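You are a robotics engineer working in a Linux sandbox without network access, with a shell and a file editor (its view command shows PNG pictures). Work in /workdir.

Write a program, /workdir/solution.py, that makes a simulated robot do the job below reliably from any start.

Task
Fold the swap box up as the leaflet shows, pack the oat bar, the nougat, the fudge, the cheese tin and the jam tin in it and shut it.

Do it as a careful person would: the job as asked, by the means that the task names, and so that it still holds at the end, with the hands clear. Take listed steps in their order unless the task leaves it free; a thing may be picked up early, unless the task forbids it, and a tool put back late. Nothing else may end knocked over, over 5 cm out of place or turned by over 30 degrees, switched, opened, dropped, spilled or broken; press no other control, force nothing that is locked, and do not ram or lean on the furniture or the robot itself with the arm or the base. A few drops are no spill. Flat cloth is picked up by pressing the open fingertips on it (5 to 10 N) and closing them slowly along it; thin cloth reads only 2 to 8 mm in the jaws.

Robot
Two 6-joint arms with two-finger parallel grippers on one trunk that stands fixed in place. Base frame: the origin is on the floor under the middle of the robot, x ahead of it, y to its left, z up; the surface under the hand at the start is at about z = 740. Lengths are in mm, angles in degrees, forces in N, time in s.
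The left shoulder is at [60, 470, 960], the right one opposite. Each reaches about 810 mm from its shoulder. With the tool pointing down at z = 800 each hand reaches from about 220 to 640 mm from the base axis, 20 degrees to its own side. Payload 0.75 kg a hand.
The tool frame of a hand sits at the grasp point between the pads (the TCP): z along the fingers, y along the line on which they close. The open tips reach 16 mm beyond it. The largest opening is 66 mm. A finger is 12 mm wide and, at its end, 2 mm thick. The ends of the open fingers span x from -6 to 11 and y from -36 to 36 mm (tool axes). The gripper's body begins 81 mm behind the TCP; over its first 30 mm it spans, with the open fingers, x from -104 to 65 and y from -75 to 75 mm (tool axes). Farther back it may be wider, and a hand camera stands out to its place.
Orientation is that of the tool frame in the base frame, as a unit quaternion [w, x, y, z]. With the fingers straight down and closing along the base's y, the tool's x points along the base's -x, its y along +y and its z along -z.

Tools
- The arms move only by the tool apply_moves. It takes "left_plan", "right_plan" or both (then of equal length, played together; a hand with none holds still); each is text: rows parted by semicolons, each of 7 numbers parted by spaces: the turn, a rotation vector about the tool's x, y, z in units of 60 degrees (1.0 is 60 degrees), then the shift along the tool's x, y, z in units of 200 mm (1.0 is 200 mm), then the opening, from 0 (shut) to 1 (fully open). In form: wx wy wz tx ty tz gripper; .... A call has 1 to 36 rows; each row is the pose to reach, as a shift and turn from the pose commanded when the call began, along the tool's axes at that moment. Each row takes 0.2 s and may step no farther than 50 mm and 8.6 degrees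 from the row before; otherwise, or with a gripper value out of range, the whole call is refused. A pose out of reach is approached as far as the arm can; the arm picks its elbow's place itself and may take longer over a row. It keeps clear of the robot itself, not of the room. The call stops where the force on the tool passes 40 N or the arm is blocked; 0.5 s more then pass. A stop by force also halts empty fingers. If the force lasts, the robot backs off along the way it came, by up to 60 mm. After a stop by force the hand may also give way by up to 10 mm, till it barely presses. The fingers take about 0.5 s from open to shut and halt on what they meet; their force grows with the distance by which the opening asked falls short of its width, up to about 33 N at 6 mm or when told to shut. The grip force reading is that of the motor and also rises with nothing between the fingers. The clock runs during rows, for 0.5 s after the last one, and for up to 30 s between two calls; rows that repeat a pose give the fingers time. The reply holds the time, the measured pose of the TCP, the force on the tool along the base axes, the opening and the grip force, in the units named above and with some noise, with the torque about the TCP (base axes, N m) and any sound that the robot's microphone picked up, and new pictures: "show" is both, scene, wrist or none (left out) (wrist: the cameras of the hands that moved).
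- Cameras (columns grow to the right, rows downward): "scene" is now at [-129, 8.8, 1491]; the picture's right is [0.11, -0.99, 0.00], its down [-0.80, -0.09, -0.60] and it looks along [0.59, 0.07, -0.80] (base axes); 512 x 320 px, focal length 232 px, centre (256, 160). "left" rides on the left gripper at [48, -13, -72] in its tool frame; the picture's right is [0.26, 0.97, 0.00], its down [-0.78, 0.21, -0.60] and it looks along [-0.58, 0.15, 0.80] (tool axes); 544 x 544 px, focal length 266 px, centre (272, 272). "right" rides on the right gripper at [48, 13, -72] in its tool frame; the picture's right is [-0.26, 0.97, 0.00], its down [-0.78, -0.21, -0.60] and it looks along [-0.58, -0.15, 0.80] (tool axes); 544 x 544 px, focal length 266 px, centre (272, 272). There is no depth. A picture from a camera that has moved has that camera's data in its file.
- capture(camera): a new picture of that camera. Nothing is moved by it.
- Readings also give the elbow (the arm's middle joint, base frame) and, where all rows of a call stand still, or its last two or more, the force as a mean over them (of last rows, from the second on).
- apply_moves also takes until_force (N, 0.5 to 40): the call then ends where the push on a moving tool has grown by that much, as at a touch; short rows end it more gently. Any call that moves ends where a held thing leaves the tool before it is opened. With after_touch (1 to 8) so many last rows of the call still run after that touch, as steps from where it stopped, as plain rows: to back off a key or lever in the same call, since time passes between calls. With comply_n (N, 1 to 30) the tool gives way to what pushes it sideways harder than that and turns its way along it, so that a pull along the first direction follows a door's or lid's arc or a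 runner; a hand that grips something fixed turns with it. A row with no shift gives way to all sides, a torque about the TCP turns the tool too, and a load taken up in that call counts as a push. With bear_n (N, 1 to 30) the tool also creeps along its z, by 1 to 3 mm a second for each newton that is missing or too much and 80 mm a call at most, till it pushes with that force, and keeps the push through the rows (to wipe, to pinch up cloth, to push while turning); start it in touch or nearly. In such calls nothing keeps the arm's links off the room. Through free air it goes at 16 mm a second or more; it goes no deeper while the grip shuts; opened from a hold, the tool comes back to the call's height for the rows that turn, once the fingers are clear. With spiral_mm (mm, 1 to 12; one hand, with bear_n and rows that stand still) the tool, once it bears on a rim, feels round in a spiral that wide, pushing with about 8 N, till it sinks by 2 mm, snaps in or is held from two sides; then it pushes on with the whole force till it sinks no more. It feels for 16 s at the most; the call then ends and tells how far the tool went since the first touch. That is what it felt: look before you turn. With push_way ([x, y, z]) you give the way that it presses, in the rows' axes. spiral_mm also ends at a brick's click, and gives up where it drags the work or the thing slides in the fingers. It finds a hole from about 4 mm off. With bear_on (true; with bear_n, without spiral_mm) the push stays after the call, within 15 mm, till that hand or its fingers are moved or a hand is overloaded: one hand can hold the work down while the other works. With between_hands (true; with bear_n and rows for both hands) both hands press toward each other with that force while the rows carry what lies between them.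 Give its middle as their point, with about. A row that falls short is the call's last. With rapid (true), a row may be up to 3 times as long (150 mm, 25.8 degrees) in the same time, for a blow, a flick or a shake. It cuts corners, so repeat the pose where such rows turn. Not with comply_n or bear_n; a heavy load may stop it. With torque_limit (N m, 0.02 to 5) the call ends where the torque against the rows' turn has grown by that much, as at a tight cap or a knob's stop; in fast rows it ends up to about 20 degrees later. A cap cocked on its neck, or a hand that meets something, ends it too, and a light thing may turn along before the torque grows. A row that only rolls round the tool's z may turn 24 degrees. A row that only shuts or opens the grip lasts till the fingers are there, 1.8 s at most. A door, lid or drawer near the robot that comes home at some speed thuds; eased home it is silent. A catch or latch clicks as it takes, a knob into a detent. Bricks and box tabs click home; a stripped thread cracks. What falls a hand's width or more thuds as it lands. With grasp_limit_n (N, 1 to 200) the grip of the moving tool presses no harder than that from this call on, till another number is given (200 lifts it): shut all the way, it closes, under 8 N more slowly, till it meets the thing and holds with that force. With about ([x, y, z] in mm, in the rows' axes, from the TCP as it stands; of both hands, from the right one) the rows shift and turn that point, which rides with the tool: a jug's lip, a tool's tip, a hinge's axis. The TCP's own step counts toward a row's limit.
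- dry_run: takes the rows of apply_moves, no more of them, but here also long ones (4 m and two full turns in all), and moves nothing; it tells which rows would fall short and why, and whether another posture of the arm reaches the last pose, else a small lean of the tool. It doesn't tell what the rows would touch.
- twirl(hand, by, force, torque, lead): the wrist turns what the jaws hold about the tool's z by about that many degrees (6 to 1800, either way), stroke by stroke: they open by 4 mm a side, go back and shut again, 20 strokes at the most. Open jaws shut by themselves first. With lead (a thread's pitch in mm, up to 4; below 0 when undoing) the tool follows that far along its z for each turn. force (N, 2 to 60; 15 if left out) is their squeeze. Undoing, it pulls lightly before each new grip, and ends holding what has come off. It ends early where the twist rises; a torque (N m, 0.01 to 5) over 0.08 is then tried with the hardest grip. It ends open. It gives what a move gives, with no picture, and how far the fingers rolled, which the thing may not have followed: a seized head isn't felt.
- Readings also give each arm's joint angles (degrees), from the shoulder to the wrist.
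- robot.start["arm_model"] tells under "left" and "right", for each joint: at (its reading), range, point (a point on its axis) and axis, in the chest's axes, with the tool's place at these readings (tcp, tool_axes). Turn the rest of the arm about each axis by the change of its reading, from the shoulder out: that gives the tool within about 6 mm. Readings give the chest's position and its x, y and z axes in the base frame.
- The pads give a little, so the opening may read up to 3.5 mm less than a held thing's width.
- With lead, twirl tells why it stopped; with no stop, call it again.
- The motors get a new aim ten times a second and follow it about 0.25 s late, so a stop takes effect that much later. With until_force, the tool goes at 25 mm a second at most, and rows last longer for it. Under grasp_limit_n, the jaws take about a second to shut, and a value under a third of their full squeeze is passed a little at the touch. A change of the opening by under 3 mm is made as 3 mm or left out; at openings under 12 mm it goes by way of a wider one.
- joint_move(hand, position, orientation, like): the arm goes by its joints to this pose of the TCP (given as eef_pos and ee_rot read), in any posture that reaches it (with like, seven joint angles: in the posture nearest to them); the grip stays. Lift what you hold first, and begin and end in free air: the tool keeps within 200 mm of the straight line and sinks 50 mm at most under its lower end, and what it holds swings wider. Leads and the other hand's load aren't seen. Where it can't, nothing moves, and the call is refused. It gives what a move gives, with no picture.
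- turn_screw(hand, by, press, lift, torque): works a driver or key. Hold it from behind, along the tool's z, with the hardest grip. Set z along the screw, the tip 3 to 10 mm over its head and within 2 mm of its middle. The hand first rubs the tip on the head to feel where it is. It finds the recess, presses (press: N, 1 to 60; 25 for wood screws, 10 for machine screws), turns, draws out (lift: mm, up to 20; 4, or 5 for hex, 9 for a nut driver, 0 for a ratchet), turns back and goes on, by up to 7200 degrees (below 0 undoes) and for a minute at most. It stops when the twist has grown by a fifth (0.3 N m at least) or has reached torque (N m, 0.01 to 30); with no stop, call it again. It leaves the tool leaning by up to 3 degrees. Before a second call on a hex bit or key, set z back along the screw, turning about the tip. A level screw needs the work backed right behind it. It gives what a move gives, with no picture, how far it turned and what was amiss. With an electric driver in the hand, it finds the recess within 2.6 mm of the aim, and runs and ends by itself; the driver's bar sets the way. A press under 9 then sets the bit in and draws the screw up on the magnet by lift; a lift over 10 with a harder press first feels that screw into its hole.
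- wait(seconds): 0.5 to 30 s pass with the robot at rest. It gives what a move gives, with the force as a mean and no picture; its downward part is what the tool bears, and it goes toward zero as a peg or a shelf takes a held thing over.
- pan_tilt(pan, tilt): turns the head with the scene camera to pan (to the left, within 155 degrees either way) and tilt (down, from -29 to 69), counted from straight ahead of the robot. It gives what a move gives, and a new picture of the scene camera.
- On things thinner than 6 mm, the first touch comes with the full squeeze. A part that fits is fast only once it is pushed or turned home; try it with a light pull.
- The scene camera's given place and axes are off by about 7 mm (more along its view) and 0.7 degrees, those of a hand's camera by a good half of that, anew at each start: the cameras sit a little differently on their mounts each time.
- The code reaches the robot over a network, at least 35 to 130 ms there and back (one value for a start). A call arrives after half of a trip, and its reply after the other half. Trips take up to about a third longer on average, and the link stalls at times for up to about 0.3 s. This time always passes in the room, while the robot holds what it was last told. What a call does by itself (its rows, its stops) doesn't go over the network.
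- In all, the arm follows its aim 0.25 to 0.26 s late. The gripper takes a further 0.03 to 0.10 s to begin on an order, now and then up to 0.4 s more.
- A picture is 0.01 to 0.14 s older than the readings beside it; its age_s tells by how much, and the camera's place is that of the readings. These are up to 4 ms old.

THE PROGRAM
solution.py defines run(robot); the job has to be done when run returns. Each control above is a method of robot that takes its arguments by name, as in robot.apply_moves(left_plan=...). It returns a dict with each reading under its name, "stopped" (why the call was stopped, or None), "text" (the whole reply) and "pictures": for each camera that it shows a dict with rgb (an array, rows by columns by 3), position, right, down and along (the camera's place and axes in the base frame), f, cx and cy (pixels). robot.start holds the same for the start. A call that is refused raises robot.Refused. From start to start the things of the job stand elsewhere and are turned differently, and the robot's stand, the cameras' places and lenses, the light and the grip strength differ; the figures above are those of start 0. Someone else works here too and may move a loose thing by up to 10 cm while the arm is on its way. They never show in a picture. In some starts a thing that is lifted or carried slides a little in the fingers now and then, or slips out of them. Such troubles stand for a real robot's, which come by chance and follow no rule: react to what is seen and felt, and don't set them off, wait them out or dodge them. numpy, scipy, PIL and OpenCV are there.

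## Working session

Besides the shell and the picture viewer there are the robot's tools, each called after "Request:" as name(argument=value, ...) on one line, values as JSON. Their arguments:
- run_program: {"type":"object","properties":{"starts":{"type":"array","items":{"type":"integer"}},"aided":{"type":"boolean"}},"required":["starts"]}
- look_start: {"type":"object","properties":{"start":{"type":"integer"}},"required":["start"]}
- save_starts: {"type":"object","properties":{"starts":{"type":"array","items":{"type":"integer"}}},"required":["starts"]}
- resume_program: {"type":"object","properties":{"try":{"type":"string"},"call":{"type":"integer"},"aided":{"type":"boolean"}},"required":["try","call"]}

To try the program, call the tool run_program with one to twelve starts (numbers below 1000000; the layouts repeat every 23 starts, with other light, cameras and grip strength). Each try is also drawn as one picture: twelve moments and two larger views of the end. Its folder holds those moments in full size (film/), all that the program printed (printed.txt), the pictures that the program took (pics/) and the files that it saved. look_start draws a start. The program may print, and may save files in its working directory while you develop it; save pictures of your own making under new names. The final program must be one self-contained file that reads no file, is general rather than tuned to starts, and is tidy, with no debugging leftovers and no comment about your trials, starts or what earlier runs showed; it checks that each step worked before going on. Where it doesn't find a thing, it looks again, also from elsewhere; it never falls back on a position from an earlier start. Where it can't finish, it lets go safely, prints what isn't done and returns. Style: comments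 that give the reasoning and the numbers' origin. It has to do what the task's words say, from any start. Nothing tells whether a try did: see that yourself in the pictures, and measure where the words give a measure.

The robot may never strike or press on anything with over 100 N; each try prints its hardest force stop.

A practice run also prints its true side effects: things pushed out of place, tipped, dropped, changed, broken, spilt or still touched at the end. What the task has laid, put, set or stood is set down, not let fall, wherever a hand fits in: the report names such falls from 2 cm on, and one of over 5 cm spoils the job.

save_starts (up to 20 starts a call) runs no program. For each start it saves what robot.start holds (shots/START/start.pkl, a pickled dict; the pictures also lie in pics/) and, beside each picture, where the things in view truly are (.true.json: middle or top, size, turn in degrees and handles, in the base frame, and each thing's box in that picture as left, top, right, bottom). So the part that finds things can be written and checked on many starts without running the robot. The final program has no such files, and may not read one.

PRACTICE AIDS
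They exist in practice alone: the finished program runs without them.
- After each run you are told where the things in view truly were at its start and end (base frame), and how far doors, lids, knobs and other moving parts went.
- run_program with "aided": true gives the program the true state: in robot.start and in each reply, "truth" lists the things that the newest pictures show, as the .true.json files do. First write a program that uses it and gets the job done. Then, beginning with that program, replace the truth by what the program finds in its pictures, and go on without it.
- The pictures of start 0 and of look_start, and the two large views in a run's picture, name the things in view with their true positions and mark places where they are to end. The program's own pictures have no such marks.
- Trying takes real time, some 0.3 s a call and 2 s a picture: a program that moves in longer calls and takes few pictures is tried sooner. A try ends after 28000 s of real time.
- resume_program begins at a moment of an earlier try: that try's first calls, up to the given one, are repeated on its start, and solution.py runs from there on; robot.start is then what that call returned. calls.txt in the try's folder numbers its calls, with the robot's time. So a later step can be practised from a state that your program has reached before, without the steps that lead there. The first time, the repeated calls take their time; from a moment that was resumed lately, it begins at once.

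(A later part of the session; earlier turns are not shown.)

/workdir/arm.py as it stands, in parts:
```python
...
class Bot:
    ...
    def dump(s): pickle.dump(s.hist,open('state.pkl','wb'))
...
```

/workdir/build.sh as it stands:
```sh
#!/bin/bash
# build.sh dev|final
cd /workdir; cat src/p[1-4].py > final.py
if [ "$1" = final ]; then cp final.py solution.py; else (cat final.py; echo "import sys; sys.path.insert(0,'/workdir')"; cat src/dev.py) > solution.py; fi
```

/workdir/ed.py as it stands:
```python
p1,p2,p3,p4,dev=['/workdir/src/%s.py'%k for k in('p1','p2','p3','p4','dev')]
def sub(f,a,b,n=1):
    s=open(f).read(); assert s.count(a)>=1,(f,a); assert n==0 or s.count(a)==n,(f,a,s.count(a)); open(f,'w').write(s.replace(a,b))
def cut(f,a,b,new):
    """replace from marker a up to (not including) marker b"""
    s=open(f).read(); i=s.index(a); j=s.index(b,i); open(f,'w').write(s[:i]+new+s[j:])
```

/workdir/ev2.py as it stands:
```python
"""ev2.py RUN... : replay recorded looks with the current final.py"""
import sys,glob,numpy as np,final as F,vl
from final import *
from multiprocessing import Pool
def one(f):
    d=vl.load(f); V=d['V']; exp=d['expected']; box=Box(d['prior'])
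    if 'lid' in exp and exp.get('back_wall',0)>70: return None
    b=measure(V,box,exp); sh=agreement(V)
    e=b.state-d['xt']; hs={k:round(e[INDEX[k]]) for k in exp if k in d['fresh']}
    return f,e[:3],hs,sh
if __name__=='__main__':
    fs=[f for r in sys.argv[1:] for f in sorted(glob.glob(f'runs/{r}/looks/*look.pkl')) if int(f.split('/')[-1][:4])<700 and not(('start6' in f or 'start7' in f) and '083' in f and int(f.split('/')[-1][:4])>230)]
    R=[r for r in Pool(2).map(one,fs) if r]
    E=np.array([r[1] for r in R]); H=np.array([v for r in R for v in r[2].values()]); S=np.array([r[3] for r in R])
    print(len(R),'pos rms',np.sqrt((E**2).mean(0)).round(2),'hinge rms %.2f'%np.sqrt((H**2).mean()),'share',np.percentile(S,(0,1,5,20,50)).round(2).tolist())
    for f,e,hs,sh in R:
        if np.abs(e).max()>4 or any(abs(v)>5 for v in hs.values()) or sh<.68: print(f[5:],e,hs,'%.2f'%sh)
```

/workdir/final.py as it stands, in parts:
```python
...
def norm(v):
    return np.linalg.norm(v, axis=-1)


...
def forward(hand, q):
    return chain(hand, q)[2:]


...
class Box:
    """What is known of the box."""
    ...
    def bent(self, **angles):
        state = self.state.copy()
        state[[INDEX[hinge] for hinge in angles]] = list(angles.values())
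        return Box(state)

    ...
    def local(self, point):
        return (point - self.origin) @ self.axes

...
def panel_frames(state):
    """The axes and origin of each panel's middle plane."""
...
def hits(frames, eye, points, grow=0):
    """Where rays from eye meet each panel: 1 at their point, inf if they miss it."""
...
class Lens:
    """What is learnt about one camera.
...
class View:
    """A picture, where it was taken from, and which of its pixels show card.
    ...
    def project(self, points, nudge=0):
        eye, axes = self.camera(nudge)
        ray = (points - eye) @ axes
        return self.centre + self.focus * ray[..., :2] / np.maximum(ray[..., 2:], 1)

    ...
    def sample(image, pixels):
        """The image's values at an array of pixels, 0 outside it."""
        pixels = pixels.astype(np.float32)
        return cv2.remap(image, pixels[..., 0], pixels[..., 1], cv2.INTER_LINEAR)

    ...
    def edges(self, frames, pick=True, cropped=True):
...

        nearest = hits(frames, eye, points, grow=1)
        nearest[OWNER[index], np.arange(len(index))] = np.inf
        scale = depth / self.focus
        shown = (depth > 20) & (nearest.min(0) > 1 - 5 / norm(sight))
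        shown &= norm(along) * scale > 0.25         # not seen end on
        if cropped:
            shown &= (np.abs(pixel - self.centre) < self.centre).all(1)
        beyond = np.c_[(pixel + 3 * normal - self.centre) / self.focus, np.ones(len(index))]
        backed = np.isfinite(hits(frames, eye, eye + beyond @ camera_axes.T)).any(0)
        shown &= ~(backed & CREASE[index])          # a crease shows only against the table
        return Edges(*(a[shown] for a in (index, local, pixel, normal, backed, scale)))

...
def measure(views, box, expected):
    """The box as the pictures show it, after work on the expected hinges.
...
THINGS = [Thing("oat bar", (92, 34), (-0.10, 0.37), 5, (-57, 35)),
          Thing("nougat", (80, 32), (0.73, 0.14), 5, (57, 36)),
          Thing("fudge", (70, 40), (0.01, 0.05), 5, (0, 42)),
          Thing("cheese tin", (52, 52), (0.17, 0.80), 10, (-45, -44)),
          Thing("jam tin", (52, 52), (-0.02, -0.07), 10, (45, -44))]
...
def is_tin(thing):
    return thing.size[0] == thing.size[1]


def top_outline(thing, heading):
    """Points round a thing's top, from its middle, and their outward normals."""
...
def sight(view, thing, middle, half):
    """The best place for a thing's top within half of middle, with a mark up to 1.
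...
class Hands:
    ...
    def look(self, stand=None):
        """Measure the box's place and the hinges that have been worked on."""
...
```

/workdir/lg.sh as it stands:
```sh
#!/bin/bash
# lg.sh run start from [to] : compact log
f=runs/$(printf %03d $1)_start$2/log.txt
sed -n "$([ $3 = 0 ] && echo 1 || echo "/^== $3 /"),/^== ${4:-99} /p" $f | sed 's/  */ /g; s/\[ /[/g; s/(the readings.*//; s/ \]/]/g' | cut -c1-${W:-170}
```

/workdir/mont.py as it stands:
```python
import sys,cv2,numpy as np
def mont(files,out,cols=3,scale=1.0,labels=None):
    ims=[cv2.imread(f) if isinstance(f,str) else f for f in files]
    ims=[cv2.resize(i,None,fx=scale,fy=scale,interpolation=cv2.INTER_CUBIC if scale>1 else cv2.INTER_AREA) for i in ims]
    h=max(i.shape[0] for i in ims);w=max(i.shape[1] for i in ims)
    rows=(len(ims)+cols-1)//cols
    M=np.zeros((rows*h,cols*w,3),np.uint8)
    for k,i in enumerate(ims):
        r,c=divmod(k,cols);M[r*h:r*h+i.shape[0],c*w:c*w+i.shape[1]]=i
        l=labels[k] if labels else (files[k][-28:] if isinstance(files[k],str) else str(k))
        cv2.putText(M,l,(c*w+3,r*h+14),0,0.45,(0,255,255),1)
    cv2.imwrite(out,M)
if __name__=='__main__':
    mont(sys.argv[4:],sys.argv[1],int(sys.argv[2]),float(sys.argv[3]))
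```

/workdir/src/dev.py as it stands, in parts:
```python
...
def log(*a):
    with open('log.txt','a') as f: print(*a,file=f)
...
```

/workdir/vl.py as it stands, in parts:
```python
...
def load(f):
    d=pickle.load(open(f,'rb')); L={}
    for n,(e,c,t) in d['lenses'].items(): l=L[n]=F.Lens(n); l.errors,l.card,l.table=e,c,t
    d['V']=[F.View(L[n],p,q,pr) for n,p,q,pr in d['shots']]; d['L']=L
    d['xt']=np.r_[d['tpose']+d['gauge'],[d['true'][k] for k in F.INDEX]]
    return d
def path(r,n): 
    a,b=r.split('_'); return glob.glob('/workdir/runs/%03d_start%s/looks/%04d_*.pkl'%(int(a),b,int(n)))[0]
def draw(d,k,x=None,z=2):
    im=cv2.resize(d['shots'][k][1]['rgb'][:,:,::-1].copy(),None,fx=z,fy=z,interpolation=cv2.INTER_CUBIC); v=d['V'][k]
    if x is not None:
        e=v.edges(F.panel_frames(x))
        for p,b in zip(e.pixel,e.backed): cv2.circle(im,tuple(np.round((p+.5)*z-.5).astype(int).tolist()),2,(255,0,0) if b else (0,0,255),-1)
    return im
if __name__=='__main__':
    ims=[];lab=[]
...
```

```bash
cd /workdir; export OMP_NUM_THREADS=1; python3 - <<'E'
from ed import *
sub(p2,"""        beyond = np.c_[(pixel + 3 * normal - self.centre) / self.focus, np.ones(len(index))]
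""","""        beyond = pixel + normal * np.minimum(3, 5 / scale)[:, None]     # 3 pixels or 5 mm
        beyond = np.c_[(beyond - self.centre) / self.focus, np.ones(len(index))]
""")
E
./build.sh dev; time python3 ev2.py '083_start*'
cat > /tmp/t.py <<'E'
import sys; sys.path.insert(0,'/workdir')
import vl,glob,numpy as np
from final import *
for f in sorted(glob.glob('runs/08[13]_start*/looks/*look.pkl')):
    n=int(f.split('/')[-1][:4])
    if n<550 or '83_start6' in f or '83_start7' in f: continue
    import pickle
    if pickle.load(open(f,'rb'))['true']['lid']<85: continue
    d=vl.load(f); V=d['V']; b=Box(d['prior']).bent(back_wall=88,lid=94,flap=85)
    if '083_start0' in f and n>660: continue
    r=measure(V,b,{'lid':94,'flap':85}); print(f[5:],[s[0] for s in d['shots']],(r.state-d['xt'])[:3],r['lid'].round(1),r['flap'].round(),[(v.met,v.seen) for v in V],d['true']['lid'])
E
python3 /tmp/t.py
```

```text
313 pos rms [1.1 3.9 0.3] hinge rms 1.97 share [0.4, 0.74, 0.87, 0.96, 0.99]
083_start0/looks/0453_look.pkl [0.1 4.4 0.9] {} 0.74
083_start0/looks/0677_look.pkl [ 1.9  8.7 -0.2] {} 0.85
083_start0/looks/0693_look.pkl [ 2.7 13.3  0.1] {} 0.84
083_start4/looks/0474_look.pkl [0.1 0.2 0.2] {'back_wall': -2, 'right_wing': -6} 0.98
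083_start4/looks/0494_look.pkl [-0.3  5.4  0.6] {} 0.80
083_start6/looks/0200_look.pkl [ 0.6  0.4 -0.2] {'left_side': 8, 'left_front_ear': -1} 1.00
083_start6/looks/0209_look.pkl [ 7.6 54.3  0. ] {} 0.43
083_start6/looks/0211_look.pkl [ 2.1 18.1 -0.4] {} 0.51
083_start7/looks/0209_look.pkl [ 1.9 31.3 -0.6] {} 0.40
083_start8/looks/0461_look.pkl [-1.2  1.5  0.6] {'back_wall': -3, 'right_wing': -12} 0.86
083_start8/looks/0490_look.pkl [0.  1.4 1.1] {'back_wall': -2, 'left_wing': 6} 0.92
081_start11/looks/0608_look.pkl ['scene', 'right'] [-0.2  1.4  0.4] 94.6 85.0 [(np.int64(119), np.int64(126)), (np.int64(101), np.int64(117))] 94.5
081_start11/looks/0610_look.pkl ['scene', 'left'] [4.5 0.1 0.1] 94.6 85.0 [(np.int64(101), np.int64(142)), (np.int64(91), np.int64(94))] 94.5
081_start11/looks/0625_look.pkl ['scene', 'right'] [0.4 7.  0.3] 94.8 85.0 [(np.int64(115), np.int64(125)), (np.int64(97), np.int64(112))] 94.6
081_start11/looks/0627_look.pkl ['scene', 'left'] [5.3 5.3 0.3] 94.6 85.0 [(np.int64(100), np.int64(142)), (np.int64(97), np.int64(102))] 94.6
081_start11/looks/0642_look.pkl ['scene', 'right'] [ 0.4 12.   0.9] 94.8 85.0 [(np.int64(107), np.int64(122)), (np.int64(100), np.int64(114))] 94.6
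081_start11/looks/0644_look.pkl ['scene', 'left'] [ 5.6 10.8  0.5] 94.3 85.0 [(np.int64(109), np.int64(139)), (np.int64(98), np.int64(102))] 94.6
081_start11/looks/0659_look.pkl ['scene', 'right'] [ 2.5 18.1  0.8] 94.8 85.0 [(np.int64(122), np.int64(133)), (np.int64(99), np.int64(113))] 94.6
081_start11/looks/0661_look.pkl ['scene', 'left'] [ 5.2 16.5  0.6] 94.4 85.0 [(np.int64(121), np.int64(131)), (np.int64(98), np.int64(103))] 94.6
081_start11/looks/0676_look.pkl ['scene', 'right'] [ 3.7 23.1  0.8] 94.7 85.0 [(np.int64(119), np.int64(129)), (np.int64(100), np.int64(113))] 94.6
081_start11/looks/0678_look.pkl ['scene', 'left'] [ 6.4 21.5  0.6] 94.3 85.0 [(np.int64(129), np.int64(139)), (np.int64(98), np.int64(103))] 94.6
081_start11/looks/0687_look.pkl ['scene', 'left', 'right'] [ 1.7 -4.4 -1.2] 51.4 51.0 [(np.int64(18), np.int64(118)), (np.int64(8), np.int64(101)), (np.int64(21), np.int64(30))] 94.5
081_start11/looks/0690_look.pkl ['scene', 'left'] [-0.5  8.1 -0.4] 95.0 85.0 [(np.int64(0), np.int64(99)), (np.int64(0), np.int64(116))] 94.4
081_start11/looks/0696_look.pkl ['scene', 'right'] [18.6  8.1 -2.6] 95.0 85.0 [(np.int64(0), np.int64(137)), (np.int64(9), np.int64(133))] 94.6
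081_start11/looks/0700_look.pkl ['scene', 'left'] [-32.5 172.4   3.4] 37.4 2.0 [(np.int64(0), np.int64(166)), (np.int64(3), np.int64(110))] 94.4
081_start11/looks/0706_look.pkl ['scene', 'left'] [-33.9 182.9   2.7] 95.0 0.0 [(np.int64(0), np.int64(104)), (np.int64(0), np.int64(126))] 94.4
081_start11/looks/0711_look.pkl ['scene', 'right'] [109.2 215.8 -88.3] 95.0 85.0 [(np.int64(0), np.int64(137)), (np.int64(10), np.int64(134))] 94.6
081_start11/looks/0715_look.pkl ['scene', 'left'] [-32.4 174.3   3.6] 37.4 0.0 [(np.int64(0), np.int64(164)), (np.int64(3), np.int64(110))] 94.4
081_start11/looks/0721_look.pkl ['scene', 'left'] [-33.1 183.    2.9] 95.0 0.0 [(np.int64(0), np.int64(103)), (np.int64(0), np.int64(127))] 94.4
081_start11/looks/0726_look.pkl ['scene', 'right'] [108.4 217.3 -88. ] 95.0 85.0 [(np.int64(0), np.int64(137)), (np.int64(9), np.int64(134))] 94.6
081_start11/looks/0730_look.pkl ['scene', 'left'] [-34.  174.2   3.6] 35.0 5.0 [(np.int64(0), np.int64(158)), (np.int64(3), np.int64(111))] 94.5
081_start3/looks/0624_look.pkl ['scene', 'right'] [-1.3  2.1  0.4] 94.6 85.0 [(np.int64(135), np.int64(149)), (np.int64(91), np.int64(103))] 94.5
081_start3/looks/0626_look.pkl ['scene', 'left'] [2.6 0.6 0.3] 94.1 85.0 [(np.int64(105), np.int64(149)), (np.int64(95), np.int64(110))] 94.5
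081_start3/looks/0636_look.pkl ['scene', 'left', 'right'] [2.5 0.3 0.2] 94.1 85.0 [(np.int64(95), np.int64(124)), (np.int64(95), np.int64(109)), (np.int64(30), np.int64(31))] 94.2
081_start3/looks/0645_look.pkl ['scene', 'left', 'right'] [10.3 -5.7  0.1] 54.9 76.0 [(np.int64(4), np.int64(121)), (np.int64(0), np.int64(64)), (np.int64(49), np.int64(55))] 94.5
081_start3/looks/0648_look.pkl ['scene', 'left'] [-32.7 197.8   2. ] 95.0 0.0 [(np.int64(0), np.int64(96)), (np.int64(0), np.int64(103))] 94.5
081_start3/looks/0654_look.pkl ['scene', 'right'] [101.5 221.1 -88. ] 95.0 85.0 [(np.int64(0), np.int64(145)), (np.int64(9), np.int64(124))] 94.6
081_start3/looks/0658_look.pkl ['scene', 'left'] [-33.5 171.8   2.5] 37.6 2.0 [(np.int64(0), np.int64(156)), (np.int64(3), np.int64(105))] 94.4
081_start3/looks/0664_look.pkl ['scene', 'left'] [-32.8 182.4   1.8] 95.0 0.0 [(np.int64(0), np.int64(96)), (np.int64(0), np.int64(99))] 94.4
081_start3/looks/0669_look.pkl ['scene', 'right'] [102.2 219.4 -88.2] 95.0 85.0 [(np.int64(0), np.int64(145)), (np.int64(9), np.int64(130))] 94.6
081_start3/looks/0673_look.pkl ['scene', 'left'] [-33.2 180.4   2.2] 55.2 5.0 [(np.int64(0), np.int64(147)), (np.int64(3), np.int64(109))] 94.4
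081_start3/looks/0679_look.pkl ['scene', 'left'] [-33.6 171.5   2.3] 95.0 0.0 [(np.int64(0), np.int64(97)), (np.int64(0), np.int64(92))] 94.4
081_start3/looks/0684_look.pkl ['scene', 'right'] [103.7 216.9 -87.8] 95.0 85.0 [(np.int64(0), np.int64(145)), (np.int64(10), np.int64(129))] 94.6
081_start3/looks/0688_look.pkl ['scene', 'left'] [-32.  175.2   2.6] 40.0 5.0 [(np.int64(0), np.int64(147)), (np.int64(3), np.int64(109))] 94.5
081_start3/looks/0694_look.pkl ['scene', 'left'] [-33.4 180.3   2. ] 95.0 0.0 [(np.int64(0), np.int64(95)), (np.int64(0), np.int64(101))] 94.5
081_start3/looks/0699_look.pkl ['scene', 'right'] [103.9 214.1 -88. ] 95.0 85.0 [(np.int64(0), np.int64(144)), (np.int64(7), np.int64(129))] 94.6
081_start3/looks/0703_look.pkl ['scene', 'left'] [-32.1 174.8   2.6] 40.0 5.0 [(np.int64(0), np.int64(147)), (np.int64(3), np.int64(109))] 94.5
081_start3/looks/0709_look.pkl ['scene', 'left'] [-34.4 181.7   2.1] 95.0 0.0 [(np.int64(0), np.int64(96)), (np.int64(0), np.int64(101))] 94.5
081_start3/looks/0714_look.pkl ['scene', 'right'] [103.6 215.  -87.9] 95.0 85.0 [(np.int64(0), np.int64(144)), (np.int64(8), np.int64(129))] 94.6
081_start3/looks/0718_look.pkl ['scene', 'left'] [-31.9 173.7   2.7] 40.0 5.0 [(np.int64(0), np.int64(148)), (np.int64(3), np.int64(110))] 94.5
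081_start3/looks/0724_look.pkl ['scene', 'left'] [-34.4 182.1   1.9] 95.0 0.0 [(np.int64(0), np.int64(95)), (np.int64(0), np.int64(100))] 94.5
081_start3/looks/0729_look.pkl ['scene', 'right'] [ 97.  220.  -83.3] 12.5 88.0 [(np.int64(0), np.int64(219)), (np.int64(5), np.int64(157))] 94.6
081_start3/looks/0733_look.pkl ['scene', 'left'] [-32.5 175.1   2.3] 40.0 5.0 [(np.int64(0), np.int64(147)), (np.int64(3), np.int64(111))] 94.5
081_start3/looks/0739_look.pkl ['scene', 'left'] [-34.  180.1   2.4] 94.7 -0.0 [(np.int64(0), np.int64(95)), (np.int64(1), np.int64(102))] 94.5
081_start3/looks/0744_look.pkl ['scene', 'right'] [103.3 215.5 -87.6] 95.0 85.0 [(np.int64(0), np.int64(144)), (np.int64(8), np.int64(128))] 94.6
081_start3/looks/0748_look.pkl ['scene', 'left'] [-32.4 175.2   2.4] 40.0 5.0 [(np.int64(0), np.int64(147)), (np.int64(3), np.int64(110))] 94.5
081_start5/looks/0663_look.pkl ['scene', 'right'] [-3.5  2.8 -0. ] 97.8 85.0 [(np.int64(97), np.int64(103)), (np.int64(94), np.int64(112))] 94.5
081_start5/looks/0665_look.pkl ['scene', 'left'] [-0.5  1.5 -0.1] 94.9 85.0 [(np.int64(103), np.int64(105)), (np.int64(65), np.int64(74))] 94.5
081_start5/looks/0680_look.pkl ['scene', 'right'] [-1.6  8.6  0.2] 95.2 85.0 [(np.int64(97), np.int64(105)), (np.int64(93), np.int64(112))] 94.6
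081_start5/looks/0682_look.pkl ['scene', 'left'] [3.9 7.3 0.1] 94.9 85.0 [(np.int64(78), np.int64(110)), (np.int64(70), np.int64(79))] 94.6
081_start5/looks/0697_look.pkl ['scene', 'right'] [ 2.1 15.5  0.4] 95.0 85.0 [(np.int64(112), np.int64(116)), (np.int64(96), np.int64(115))] 94.6
081_start5/looks/0699_look.pkl ['scene', 'left'] [ 5.4 13.9  0.1] 94.9 85.0 [(np.int64(100), np.int64(132)), (np.int64(78), np.int64(89))] 94.6
081_start5/looks/0709_look.pkl ['scene', 'left'] [ 1.7  1.9 -0.2] 94.3 85.0 [(np.int64(105), np.int64(117)), (np.int64(96), np.int64(122))] 94.6
081_start5/looks/0711_look.pkl ['scene', 'left'] [ 1.8  1.2 -0.2] 95.1 85.0 [(np.int64(105), np.int64(127)), (np.int64(86), np.int64(98))] 94.6
081_start5/looks/0721_look.pkl ['scene', 'left', 'right'] [-8.4 -8.1 -2.6] 96.3 86.0 [(np.int64(94), np.int64(96)), (np.int64(67), np.int64(84)), (np.int64(31), np.int64(36))] 94.5
081_start5/looks/0731_look.pkl ['scene', 'left'] [2.6 1.9 0. ] 95.5 86.0 [(np.int64(97), np.int64(115)), (np.int64(100), np.int64(125))] 94.6
081_start5/looks/0733_look.pkl ['scene', 'left'] [ 1.8  1.2 -0. ] 96.0 86.0 [(np.int64(89), np.int64(110)), (np.int64(86), np.int64(95))] 94.6
081_start5/looks/0743_look.pkl ['scene', 'left', 'right'] [ -7.8 -11.    0.3] 95.0 85.0 [(np.int64(89), np.int64(93)), (np.int64(58), np.int64(74)), (np.int64(27), np.int64(32))] 94.2
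081_start5/looks/0758_look.pkl ['scene', 'right'] [-9.3 -4.7  0.4] 95.3 85.0 [(np.int64(93), np.int64(99)), (np.int64(90), np.int64(109))] 94.6
081_start5/looks/0760_look.pkl ['scene', 'left'] [-7.5 -6.   0.5] 95.0 85.0 [(np.int64(98), np.int64(99)), (np.int64(60), np.int64(69))] 94.6
081_start5/looks/0769_look.pkl ['scene', 'left', 'right'] [-12.  -11.    0.3] 95.9 86.0 [(np.int64(85), np.int64(90)), (np.int64(60), np.int64(74)), (np.int64(30), np.int64(33))] 94.2
081_start5/looks/0784_look.pkl ['scene', 'right'] [-10.8  -3.7   0.5] 96.1 85.0 [(np.int64(94), np.int64(99)), (np.int64(89), np.int64(109))] 94.6
081_start5/looks/0786_look.pkl ['scene', 'left'] [-8.5 -4.9  0.4] 96.1 86.0 [(np.int64(96), np.int64(99)), (np.int64(61), np.int64(73))] 94.6
081_start5/looks/0795_look.pkl ['scene', 'left', 'right'] [-10.8 -12.3   1.4] 95.2 85.0 [(np.int64(85), np.int64(90)), (np.int64(58), np.int64(72)), (np.int64(29), np.int64(33))] 94.4
081_start5/looks/0810_look.pkl ['scene', 'right'] [-9.8 -5.8  1.5] 95.3 85.0 [(np.int64(94), np.int64(99)), (np.int64(92), np.int64(111))] 94.6
083_start0/looks/0643_look.pkl ['scene', 'right'] [-2.1  2.4  0.2] 98.2 85.0 [(np.int64(148), np.int64(162)), (np.int64(110), np.int64(125))] 94.6
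083_start0/looks/0645_look.pkl ['scene', 'left'] [-0.6  0.6 -0.1] 98.1 85.0 [(np.int64(144), np.int64(162)), (np.int64(99), np.int64(99))] 94.6
083_start0/looks/0659_look.pkl ['scene', 'right'] [-1.3  7.   0. ] 98.4 85.0 [(np.int64(149), np.int64(163)), (np.int64(113), np.int64(127))] 94.6
083_start4/looks/0686_look.pkl ['scene', 'right'] [-3.6 -0.4  0.4] 94.9 85.0 [(np.int64(107), np.int64(112)), (np.int64(109), np.int64(120))] 94.6
083_start4/looks/0688_look.pkl ['scene', 'left'] [-1.2 -2.4 -0. ] 94.9 85.0 [(np.int64(71), np.int64(75)), (np.int64(60), np.int64(90))] 94.6
083_start4/looks/0690_look.pkl ['scene', 'left'] [-3.7  0.2  0.3] 94.9 85.0 [(np.int64(107), np.int64(112)), (np.int64(68), np.int64(68))] 94.6
083_start4/looks/0704_look.pkl ['scene', 'right'] [-2.6  4.6  0.3] 95.1 85.0 [(np.int64(110), np.int64(114)), (np.int64(111), np.int64(125))] 94.6
083_start4/looks/0706_look.pkl ['scene', 'left'] [0.9 2.6 0.5] 94.8 85.0 [(np.int64(68), np.int64(72)), (np.int64(82), np.int64(112))] 94.6
083_start9/looks/0653_look.pkl ['scene', 'right'] [-1.4  1.9 -0.1] 95.1 85.0 [(np.int64(99), np.int64(104)), (np.int64(103), np.int64(124))] 94.6
083_start9/looks/0655_look.pkl ['scene', 'left'] [-2.5 -0.5 -0.5] 94.4 85.0 [(np.int64(79), np.int64(84)), (np.int64(82), np.int64(84))] 94.6
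real	1m32.590s
user	2m53.532s
sys	0m1.853s
```

```bash
cd /workdir; W=150 ./lg.sh 83 1 15 | grep -v "^#[0-9]* \(pack\|inspect\|aim\)" | head -24; echo; W=150 ./lg.sh 83 8 15 | grep -v "^#[0-9]* \(pack\|inspect\|aim\)" | head -16; echo; W=150 ./lg.sh 83 10 16 | head -24
```

```text
== 15 packing the fudge @552 t1079
-- try @552
#556 sight fudge [436. -245.] 93 mark 0.70 uv[93. -298.] d[-2.8 -3.8] z748.0 yaw-87.0 tilt0
#565 sight fudge [327. 92.3] 92 mark 0.37 uv[-4. 43.] d[0.2 -1.5] z751.0 yaw-88.0 tilt0
#565 sight fudge [327. 92.3] 92 mark 0.37 uv[-4. 43.] d[0.2 -1.5] z751.0 yaw-88.0 tilt0
-- try @565
#568 sight fudge [249. -377.] 180 mark 0.48 uv[-98. -423.] d[-77.8 -470.8] z751.0 yaw-88.0 tilt0
#570 sight fudge [558. -425.] -3 mark 0.39 uv[209. -482.] d[231.2 -518.8] z751.0 yaw-88.0 tilt0
#570 sight jam tin [498. -337.] 90 mark 0.70 uv[152. -392.] d[-0.8 0.2] z749.0 yaw-45.0 tilt0
#572 sight fudge [204.5 96.4] 92 mark 0.44 uv[-126. 51.] d[-122.4 2.6] z751.0 yaw-88.0 tilt0
#574 sight fudge [481. -385.] -2 mark 0.42 uv[134. -439.] d[154.2 -478.8] z751.0 yaw-88.0 tilt0
#576 sight fudge [486. 24.] 66 mark 0.40 uv[153. -31.] d[159.2 -69.8] z751.0 yaw-88.0 tilt0
#578 sight fudge [226. -377.] 180 mark 0.50 uv[-121. -422.] d[-100.8 -470.8] z751.0 yaw-88.0 tilt0
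#580 sight fudge [653. -424.] 184 mark 0.44 uv[304. -484.] d[326.2 -517.8] z751.0 yaw-88.0 tilt0
#580 TROUBLE the fudge isn't in sight ['search:1769', 'pack']
#582 look [335 50 3] d[1.1 0. 0.4] 116/148 103/109 
-- try @582
#585 sight fudge [436. -85.] 63 mark 0.44 uv[94. -139.] d[109.2 -178.8] z751.0 yaw-88.0 tilt0
#587 sight fudge [543. -438.] 99 mark 0.36 uv[186. -496.] d[216.2 -531.8] z751.0 yaw-88.0 tilt0
#589 sight fudge [205.5 148.6] 87 mark 0.45 uv[-125. 105.] d[-121.3 54.8] z751.0 yaw-88.0 tilt0
#591 sight fudge [486. -386.] -2 mark 0.41 uv[131. -442.] d[159.2 -479.8] z751.0 yaw-88.0 tilt0
#593 sight fudge [486. 17.] 68 mark 0.42 uv[149. -39.] d[159.2 -76.8] z751.0 yaw-88.0 tilt0
#595 sight fudge [243. -377.] 0 mark 0.45 uv[-111. -422.] d[-83.8 -470.8] z751.0 yaw-88.0 tilt0
#597 sight fudge [655. -427.] -2 mark 0.46 uv[298. -490.] d[328.2 -520.8] z751.0 yaw-88.0 tilt0

== 15 packing the fudge @568 t1109
-- try @568
#571 sight fudge [410. -79.] 170 mark 0.37 uv[72. -129.] d[-167.7 123.] z748.0 yaw-61.0 tilt0
#571 sight jam tin [340. -429.] 90 mark 0.34 uv[-11. -476.] d[-159.7 -80.] z749.0 yaw-71.0 tilt0
#573 sight fudge [574. -203.] 118 mark 0.60 uv[231. -259.] d[-3.7 -1.] z748.0 yaw-61.0 tilt0
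#573 sight jam tin [498. -348.] 90 mark 0.74 uv[150. -401.] d[-1.7 1.] z749.0 yaw-71.0 tilt0
#579 sight fudge [480. 26.] 74 mark 0.36 uv[146. -27.] d[-97.7 228.] z748.0 yaw-61.0 tilt0
#581 sight fudge [342. -93.] 66 mark 0.41 uv[4. -140.] d[-235.7 109.] z748.0 yaw-61.0 tilt0
#583 sight fudge [573. -203.] 118 mark 0.70 uv[230. -259.] d[-4.7 -1.] z748.0 yaw-61.0 tilt0
#586 sight fudge [576. -205.] 117 mark 0.64 uv[233. -261.] d[-1.7 -3.] z748.0 yaw-61.0 tilt0
#595 sight fudge [314.2 98.8] 6 mark 0.29 uv[-17. 53.] d[-16.5 8.8] z751.0 yaw-86.0 tilt0
#595 sight fudge [466.2 215.8] 62 mark 0.35 uv[140. 164.] d[135.5 125.8] z751.0 yaw-86.0 tilt0
-- try @595
#598 sight fudge [412. -80.] 171 mark 0.36 uv[74. -130.] d[81.3 -170.] z751.0 yaw-86.0 tilt0
#600 sight fudge [440. -92.] 75 mark 0.34 uv[102. -143.] d[109.3 -182.] z751.0 yaw-86.0 tilt0
#602 sight fudge [330.8 90.8] 94 mark 0.63 uv[-0. 44.] d[0.1 0.8] z751.0 yaw-86.0 tilt0

== 16 packing the cheese tin @553 t1150
-- try @553
#557 inspect:1776<pack R e[1 1 2] F[1 1 3] w65.8 
#557 sight cheese tin [227. -320.] 90 mark 0.59 uv[-121. -363.] d[-5.1 2.9] z749.0 yaw-104.0 tilt0
#557 sight cheese tin [232. -320.] 90 mark 0.59 uv[-116. -363.] d[-0.1 2.9] z749.0 yaw-104.0 tilt0
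-- try @557
#560 sight cheese tin [228. -321.] 90 mark 0.98 uv[-120. -364.] d[-4.1 1.9] z749.0 yaw-104.0 tilt0
#563 inspect:1776<pack R e[1 1 0] F[1 1 4] w65.8 
#563 sight cheese tin [227. -320.] 90 mark 0.60 uv[-121. -363.] d[-5.1 2.9] z749.0 yaw-104.0 tilt0
#563 sight cheese tin [232. -320.] 90 mark 0.59 uv[-116. -363.] d[-0.1 2.9] z749.0 yaw-104.0 tilt0
-- try @563
#566 sight cheese tin [231. -319.] 90 mark 0.98 uv[-117. -362.] d[-1.1 3.9] z749.0 yaw-104.0 tilt0
#569 inspect:1776<pack R e[2 1 0] F[0 0 4] w65.8 
#569 sight cheese tin [232. -320.] 90 mark 0.58 uv[-116. -363.] d[-0.1 2.9] z749.0 yaw-104.0 tilt0
#569 sight cheese tin [232. -320.] 90 mark 0.58 uv[-116. -363.] d[-0.1 2.9] z749.0 yaw-104.0 tilt0
-- try @569
#572 sight cheese tin [230. -319.] 90 mark 0.98 uv[-118. -362.] d[-2.1 3.9] z749.0 yaw-104.0 tilt0
#575 inspect:1776<pack R e[1 1 0] F[0 2 5] w65.8 
#575 sight cheese tin [232. -320.] 90 mark 0.58 uv[-116. -363.] d[-0.1 2.9] z749.0 yaw-104.0 tilt0
#575 sight cheese tin [232. -320.] 90 mark 0.58 uv[-116. -363.] d[-0.1 2.9] z749.0 yaw-104.0 tilt0
-- try @575
#578 sight cheese tin [228. -321.] 90 mark 0.98 uv[-120. -364.] d[-4.1 1.9] z749.0 yaw-104.0 tilt0
#581 inspect:1776<pack R e[0 0 -1] F[1 0 4] w65.8 
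#581 sight cheese tin [227. -321.] 90 mark 0.59 uv[-121. -364.] d[-5.1 1.9] z749.0 yaw-104.0 tilt0
```

```bash
cd /workdir; python3 - <<'E'
import vl,cv2,glob,numpy as np
from final import *
from mont import mont
ims=[];lab=[]
for r,n in (('83_1',565),('83_1',572),('83_1',556),('83_8',595),('83_8',602),('83_10',557)):
    d=vl.load(vl.path(r,n)); im=vl.draw(d,len(d['shots'])-1,None,1); ims.append(im); lab.append(f'{r}:{n}')
mont(ims,'/tmp/m.png',3,0.9,lab)
E
```

```text
(no output)
```

View /tmp/m.png

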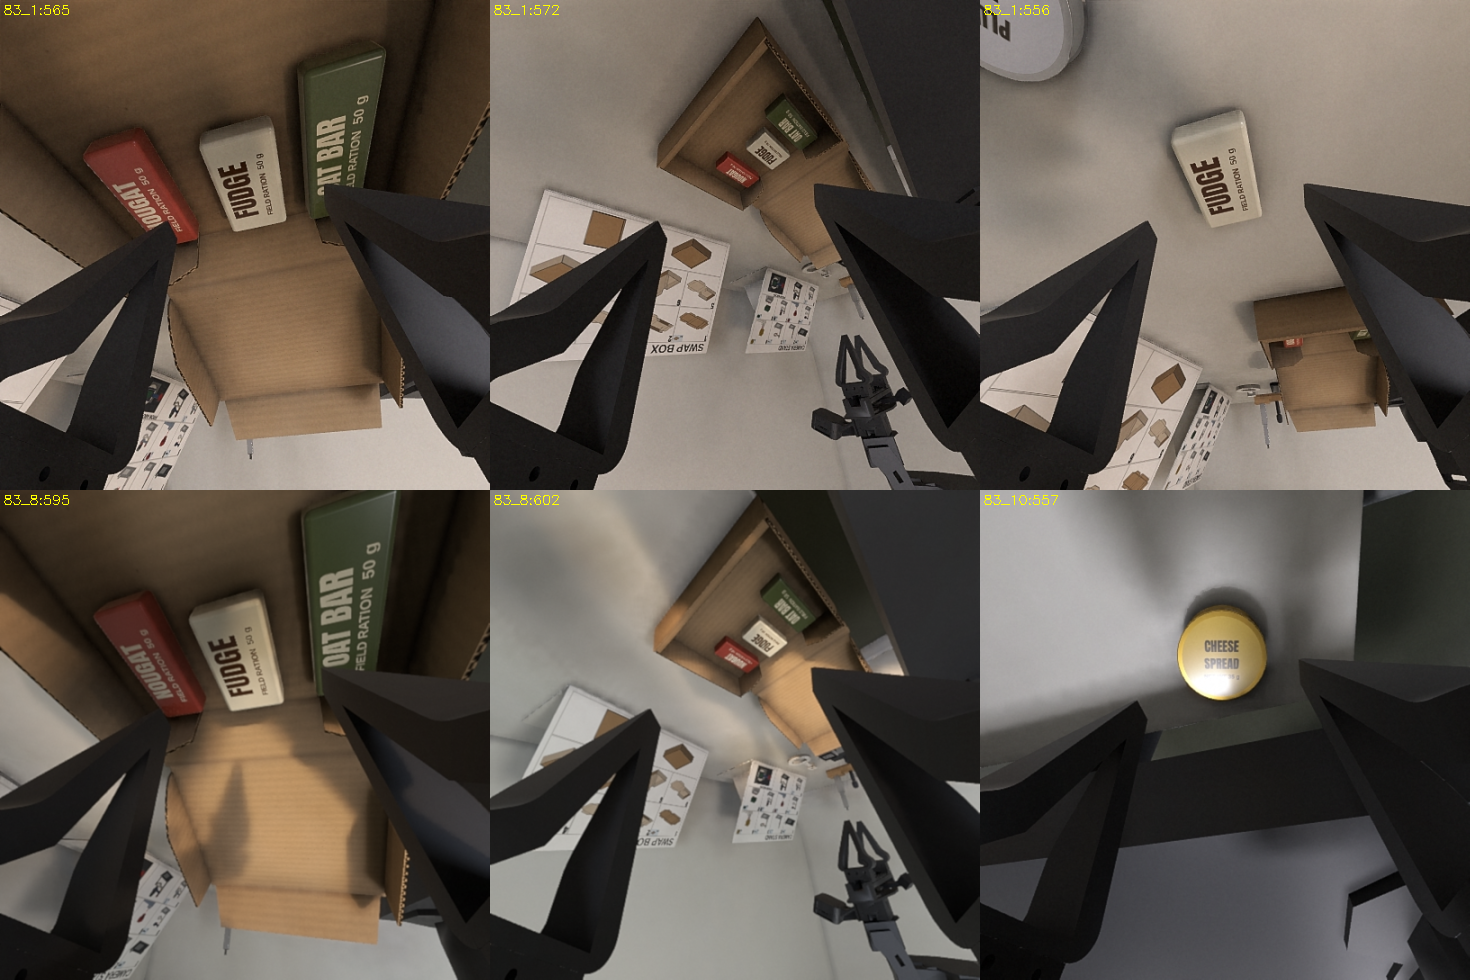

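```bash
cd /workdir; export OMP_NUM_THREADS=1; cat > th.py <<'E'
import vl,glob,pickle,numpy as np,final as F
from final import *
TH={t.name:t for t in THINGS}
def records(runs='08[1-9]'):
    for f in sorted(glob.glob(f'runs/{runs}_start*/looks/*thing.pkl')):
        d=pickle.load(open(f,'rb'))
        if not d['shots']: continue
        n,p,q,pr=d['shots'][-1]; l=F.Lens(n); l.errors,l.card,l.table=d['lenses'][n]
        yield f[5:].replace('_start','_').replace('/looks/',':').replace('_thing.pkl',''),d,F.View(l,p,q,pr)
def truth(d,name):
    t=d['things'].get(name)
    if t is None: return None
    return np.r_[np.array(t['centre'][:2])+d['gauge'][:2],t['centre'][2]+9],t['yaw']+d['gauge'][2],t.get('tilt',0)
if __name__=='__main__':
    S={}
    for f,d,v in records():
        for name,th in TH.items():
            t=truth(d,name)
            if t is None or t[2]>5: continue
            pts,nr=top_outline(th,t[1]); px=v.project(t[0]+pts)
            if not(np.abs(px-272)<268).all() or norm(v.eye-t[0])>480: continue
            s=sight(v,th,t[0],(4,4)); pts,nr=top_outline(th,s.heading)
            if norm(s.top-t[0])>6 or (not is_tin(th) and abs((s.heading-t[1]+90)%180-90)>5): continue
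            tone=np.dstack([v.light,v.hue-v.lens.table]).astype(np.float32)
            i=v.sample(tone,v.project(s.top+pts-2*nr)[None])[0]; o=v.sample(tone,v.project(s.top+pts+2*nr)[None])[0]
            if (i[:,0]<np.log(50)).mean()>.2 and name!='oat bar' and name!='nougat': continue
            inbox=np.abs(Box(d['box']).local(t[0])[:2]).max()<95
            S.setdefault((name,inbox),[]).append(np.r_[np.median(i,0),np.median(i-o,0)[0],s.mark])
    np.set_printoptions(precision=2)
    for k,v in sorted(S.items()):
        v=np.array(v); print(k,len(v)); 
        for j,n in enumerate(('light','r/g','g/b','fall','mark')): print('   ',n,np.percentile(v[:,j],(0,10,50,90,100)))
E
time python3 th.py
```

```text
('cheese tin', np.False_) 132
    light [4.37 4.49 4.65 4.86 5.01]
    r/g [0.13 0.14 0.15 0.18 0.2 ]
    g/b [0.51 0.59 0.72 0.77 0.81]
    fall [-0.05  0.01  0.17  0.31  0.6 ]
    mark [0.57 0.76 0.93 0.97 0.98]
('cheese tin', np.True_) 10
    light [4.15 4.16 4.34 4.73 4.79]
    r/g [0.14 0.15 0.17 0.18 0.18]
    g/b [0.56 0.57 0.7  0.81 0.84]
    fall [0.28 0.28 0.45 0.84 1.25]
    mark [0.56 0.62 0.8  0.95 0.96]
('fudge', np.False_) 92
    light [4.76 4.9  5.16 5.25 5.3 ]
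    r/g [-0.03 -0.01  0.    0.01  0.02]
    g/b [0.02 0.03 0.03 0.05 0.08]
    fall [0.07 0.15 0.2  0.3  0.38]
    mark [0.43 0.59 0.74 0.88 0.95]
('fudge', np.True_) 41
    light [4.67 4.88 5.05 5.17 5.2 ]
    r/g [0.01 0.01 0.04 0.04 0.05]
    g/b [0.05 0.05 0.09 0.11 0.12]
    fall [0.2  0.67 0.76 1.   1.02]
    mark [0.34 0.4  0.6  0.93 0.98]
('jam tin', np.False_) 177
    light [4.57 4.76 4.99 5.13 5.23]
    r/g [-0.06 -0.05 -0.03 -0.01 -0.01]
    g/b [-0.09 -0.08 -0.06 -0.03 -0.02]
    fall [0.14 0.17 0.24 0.37 0.5 ]
    mark [0.51 0.56 0.76 0.93 0.98]
('jam tin', np.True_) 6
    light [4.26 4.48 4.74 4.84 4.9 ]
    r/g [-0.01 -0.01 -0.01 -0.01 -0.  ]
    g/b [-0.06 -0.06 -0.06 -0.05 -0.05]
    fall [0.31 0.33 0.45 0.54 0.55]
    mark [0.81 0.82 0.82 0.85 0.87]
('nougat', np.False_) 184
    light [3.84 4.28 4.4  4.58 4.72]
    r/g [0.19 0.55 0.71 0.76 0.81]
    g/b [0.03 0.07 0.1  0.13 0.17]
    fall [-0.51 -0.47 -0.33 -0.07  0.14]
    mark [0.41 0.69 0.92 0.95 0.96]
('nougat', np.True_) 73
    light [3.11 3.79 4.18 4.26 4.33]
    r/g [0.01 0.41 0.72 0.76 0.8 ]
    g/b [-0.02  0.13  0.15  0.18  0.28]
    fall [-0.07  0.08  0.39  0.53  0.82]
    mark [0.22 0.42 0.85 0.94 0.96]
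('oat bar', np.False_) 63
    light [3.85 4.08 4.24 4.41 4.6 ]
    r/g [-0.11 -0.1  -0.09 -0.07 -0.05]
    g/b [0.22 0.24 0.29 0.33 0.38]
    fall [-0.69 -0.55 -0.43 -0.31 -0.05]
    mark [0.56 0.67 0.8  0.9  0.96]
('oat bar', np.True_) 129
    light [3.64 3.82 4.4  4.64 4.74]
    r/g [-0.09 -0.08 -0.04 -0.02  0.17]
    g/b [0.06 0.17 0.22 0.38 0.43]
    fall [-0.23 -0.1   0.07  0.39  0.79]
    mark [0.11 0.3  0.38 0.83 0.91]
real	0m31.125s
user	0m28.787s
sys	0m2.053s
```

```bash
cd /workdir; export OMP_NUM_THREADS=1; cat > th2.py <<'E'
"""benchmark of sight(): true marks and best false marks"""
import sys,pickle,os,numpy as np,final as F,th,cv2
from final import *
from multiprocessing import Pool
def cases():
    seen=set(); C=[]
    for f,d,v in th.records():
        key=(f.split(':')[0],*np.round(v.eye/25).astype(int),*np.round(np.array([t['centre'][:2] for t in d['things'].values()]).ravel()/10))
        if key in seen: continue
        seen.add(key); vis={}
        for name,t_ in th.TH.items():
            t=th.truth(d,name)
            if t is None: vis[name]=None; continue
            pts=t[0]+top_outline(t_,t[1])[0]; px=v.project(pts)
            hid=~(np.abs(px-272)<268).all(1)|(hits(panel_frames(d['box']),v.eye,pts).min(0)<.99)
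            for k in(-1,1):
                c=np.array([[0,k*33,16],[0,k*33,-70],[22,k*50,-60],[-25,k*50,-60],[-25,k*33,-45],[25,k*33,-45],[6,k*35,16],[-6,k*35,16]],float); p,R=forward('right',v.q+v.lens.errors[:6])
                hull=cv2.convexHull(v.project(p+v.lens.errors[6:9]+c@R.T).astype(np.float32)); hid|=np.array([cv2.pointPolygonTest(hull,tuple(map(float,q)),False)>0 for q in px])
            vis[name]=(t,hid.mean(),np.abs(Box(d['box']).local(t[0])[:2]).max()<95,norm(v.eye-t[0]))
        C.append((f,d['shots'][-1],d['lenses']['right'],d['middle'],d['half'],vis))
    return C
def one(c):
    f,(n,p,q,pr),L,mid,half,vis=c; l=Lens(n); l.errors,l.card,l.table=L; v=View(l,p,q,pr); o=[]
    for name,t in th.TH.items():
        s=F.sight(v,t,mid,(130,130) if half[0]<140 else half); x=vis[name]; hit=x is not None and norm((s.top-x[0][0])[:2])<25
        if not hit: o.append(('F',name,f,s.mark,s.top))
        if x and x[1]<.06 and x[0][2]<5 and x[3]<450:
            s=F.sight(v,t,x[0][0]+[5,-7,0],(24,24)); o.append(('T',name,f,s.mark,x[2],norm((s.top-x[0][0])[:2]),0 if is_tin(t) else abs((s.heading-x[0][1]+90)%180-90),x[3]))
    return o
if __name__=='__main__':
    if not os.path.exists('/tmp/cases.pkl') or 'new' in sys.argv: pickle.dump(cases(),open('/tmp/cases.pkl','wb'))
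    C=pickle.load(open('/tmp/cases.pkl','rb')); R=[x for o in Pool(2).map(one,C) for x in o]; print(len(C),'views')
    for name in th.TH:
        for inbox in(0,1):
            T=sorted((r for r in R if r[:2]==('T',name) and r[4]==inbox),key=lambda r:r[3])
            if T: print(name,'box'*inbox,len(T),'med %.2f'%np.median([r[3] for r in T]),'low',' '.join(f'{r[2][1:]}={r[3]:.2f}' for r in T[:3]),'| err',np.percentile([r[5] for r in T],(50,100)).round(1),np.max([r[6] for r in T]).round())
        Fs=sorted((r for r in R if r[:2]==('F',name)),key=lambda r:-r[3]); print('    false',' '.join(f'{r[2][1:]}={r[3]:.2f}@{r[4][0]:.0f},{r[4][1]:.0f}' for r in Fs[:4]))
E
time python3 th2.py new
```

```text
223 views
oat bar  41 med 0.81 low 82_7:0061=0.56 82_7:0051=0.66 82_0:0051=0.67 | err [2.2 5. ] 1.0
oat bar box 39 med 0.71 low 82_9:0109=0.29 82_7:0197=0.29 82_7:0151=0.30 | err [1.4 5.4] 6.0
    false 83_1:0580=0.48@630,-475 81_3:0505=0.34@669,-494 82_0:0057=0.30@335,-233 83_1:0570=0.30@597,-486
nougat  67 med 0.88 low 82_6:0051=0.60 82_7:0051=0.60 82_9:0092=0.65 | err [2.2 7.8] 2.0
nougat box 24 med 0.92 low 81_11:0515=0.60 83_1:0572=0.83 83_1:0589=0.83 | err [1.  3.6] 2.0
    false 83_1:0574=0.69@457,-529 82_6:0057=0.61@463,-557 83_8:0577=0.57@539,-530 83_8:0604=0.55@545,-532
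fudge  56 med 0.79 low 82_8:0078=0.45 83_8:0579=0.47 81_5:0561=0.48 | err [2.2 4.5] 2.0
fudge box 19 med 0.88 low 83_8:0595=0.27 83_1:0565=0.38 83_1:0589=0.39 | err [ 1.  18.4] 89.0
    false 83_10:0527=0.62@483,-252 82_10:0078=0.53@464,-244 83_1:0669=0.52@260,-385 83_1:0617=0.52@262,-384
cheese tin  61 med 0.93 low 83_10:0599=0.57 83_10:0557=0.58 83_1:0617=0.64 | err [2.2 5. ] 0
cheese tin box 12 med 0.80 low 83_9:0606=0.56 81_3:0578=0.60 81_5:0617=0.63 | err [1.4 3.2] 0
    false 83_1:0552=0.35@279,101 83_1:0589=0.32@278,109 83_1:0572=0.30@276,53 81_11:0507=0.30@284,99
jam tin  76 med 0.81 low 82_8:0070=0.53 82_8:0130=0.53 83_8:0539=0.53 | err [1.4 5.1] 0
jam tin box 6 med 0.82 low 83_0:0596=0.81 83_9:0606=0.82 81_3:0578=0.82 | err [1. 2.] 0
    false 81_3:0497=0.59@198,271 83_8:0602=0.57@206,260 83_8:0575=0.52@206,260 83_9:0571=0.44@637,-84
real	1m18.245s
user	2m16.019s
sys	0m1.186s
```

```bash
cd /workdir; cat > tv.py <<'E'
import sys,pickle,numpy as np,cv2,th,final as F
from final import *
from mont import mont
C={c[0][1:]:c for c in pickle.load(open('/tmp/cases.pkl','rb'))}; ims=[]
for a in sys.argv[1:]:
    k,name=a.split('='); f,(n,p,q,pr),L,mid,half,vis=C[k]; l=Lens(n); l.errors,l.card,l.table=L; v=View(l,p,q,pr)
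    wide=name.endswith('!'); t=[t for t in THINGS if t.name.startswith(name.strip('!'))][0]
    s=sight(v,t,mid,(130,130) if half[0]<140 else half) if wide else sight(v,t,vis[t.name][0][0],(24,24))
    px=v.project(s.top+top_outline(t,s.heading)[0]); im=p['rgb'][:,:,::-1].copy(); c=px.mean(0); r=max(50,np.abs(px-c).max()*1.5); z=150/r
    im=cv2.warpAffine(im,np.array([[z,0,150-c[0]*z],[0,z,150-c[1]*z]]),(300,300),flags=cv2.INTER_CUBIC)
    for q in px: cv2.circle(im,tuple(np.round((q-c)*z+150).astype(int).tolist()),1,(255,0,255),-1)
    ims.append(im)
mont(ims,'/tmp/m.png',5,1,sys.argv[1:])
E
python3 tv.py 82_7:0061=oat 82_9:0109=oat 82_7:0197=oat 82_6:0051=nou 81_11:0515=nou 82_8:0078=fud 83_8:0579=fud 81_5:0561=fud 83_9:0606=che 82_8:0070=jam '83_1:0580=oat!' '83_1:0574=nou!' '83_10:0527=fud!' '81_3:0497=jam!' '83_9:0571=jam!'
```

```text
(no output)
```

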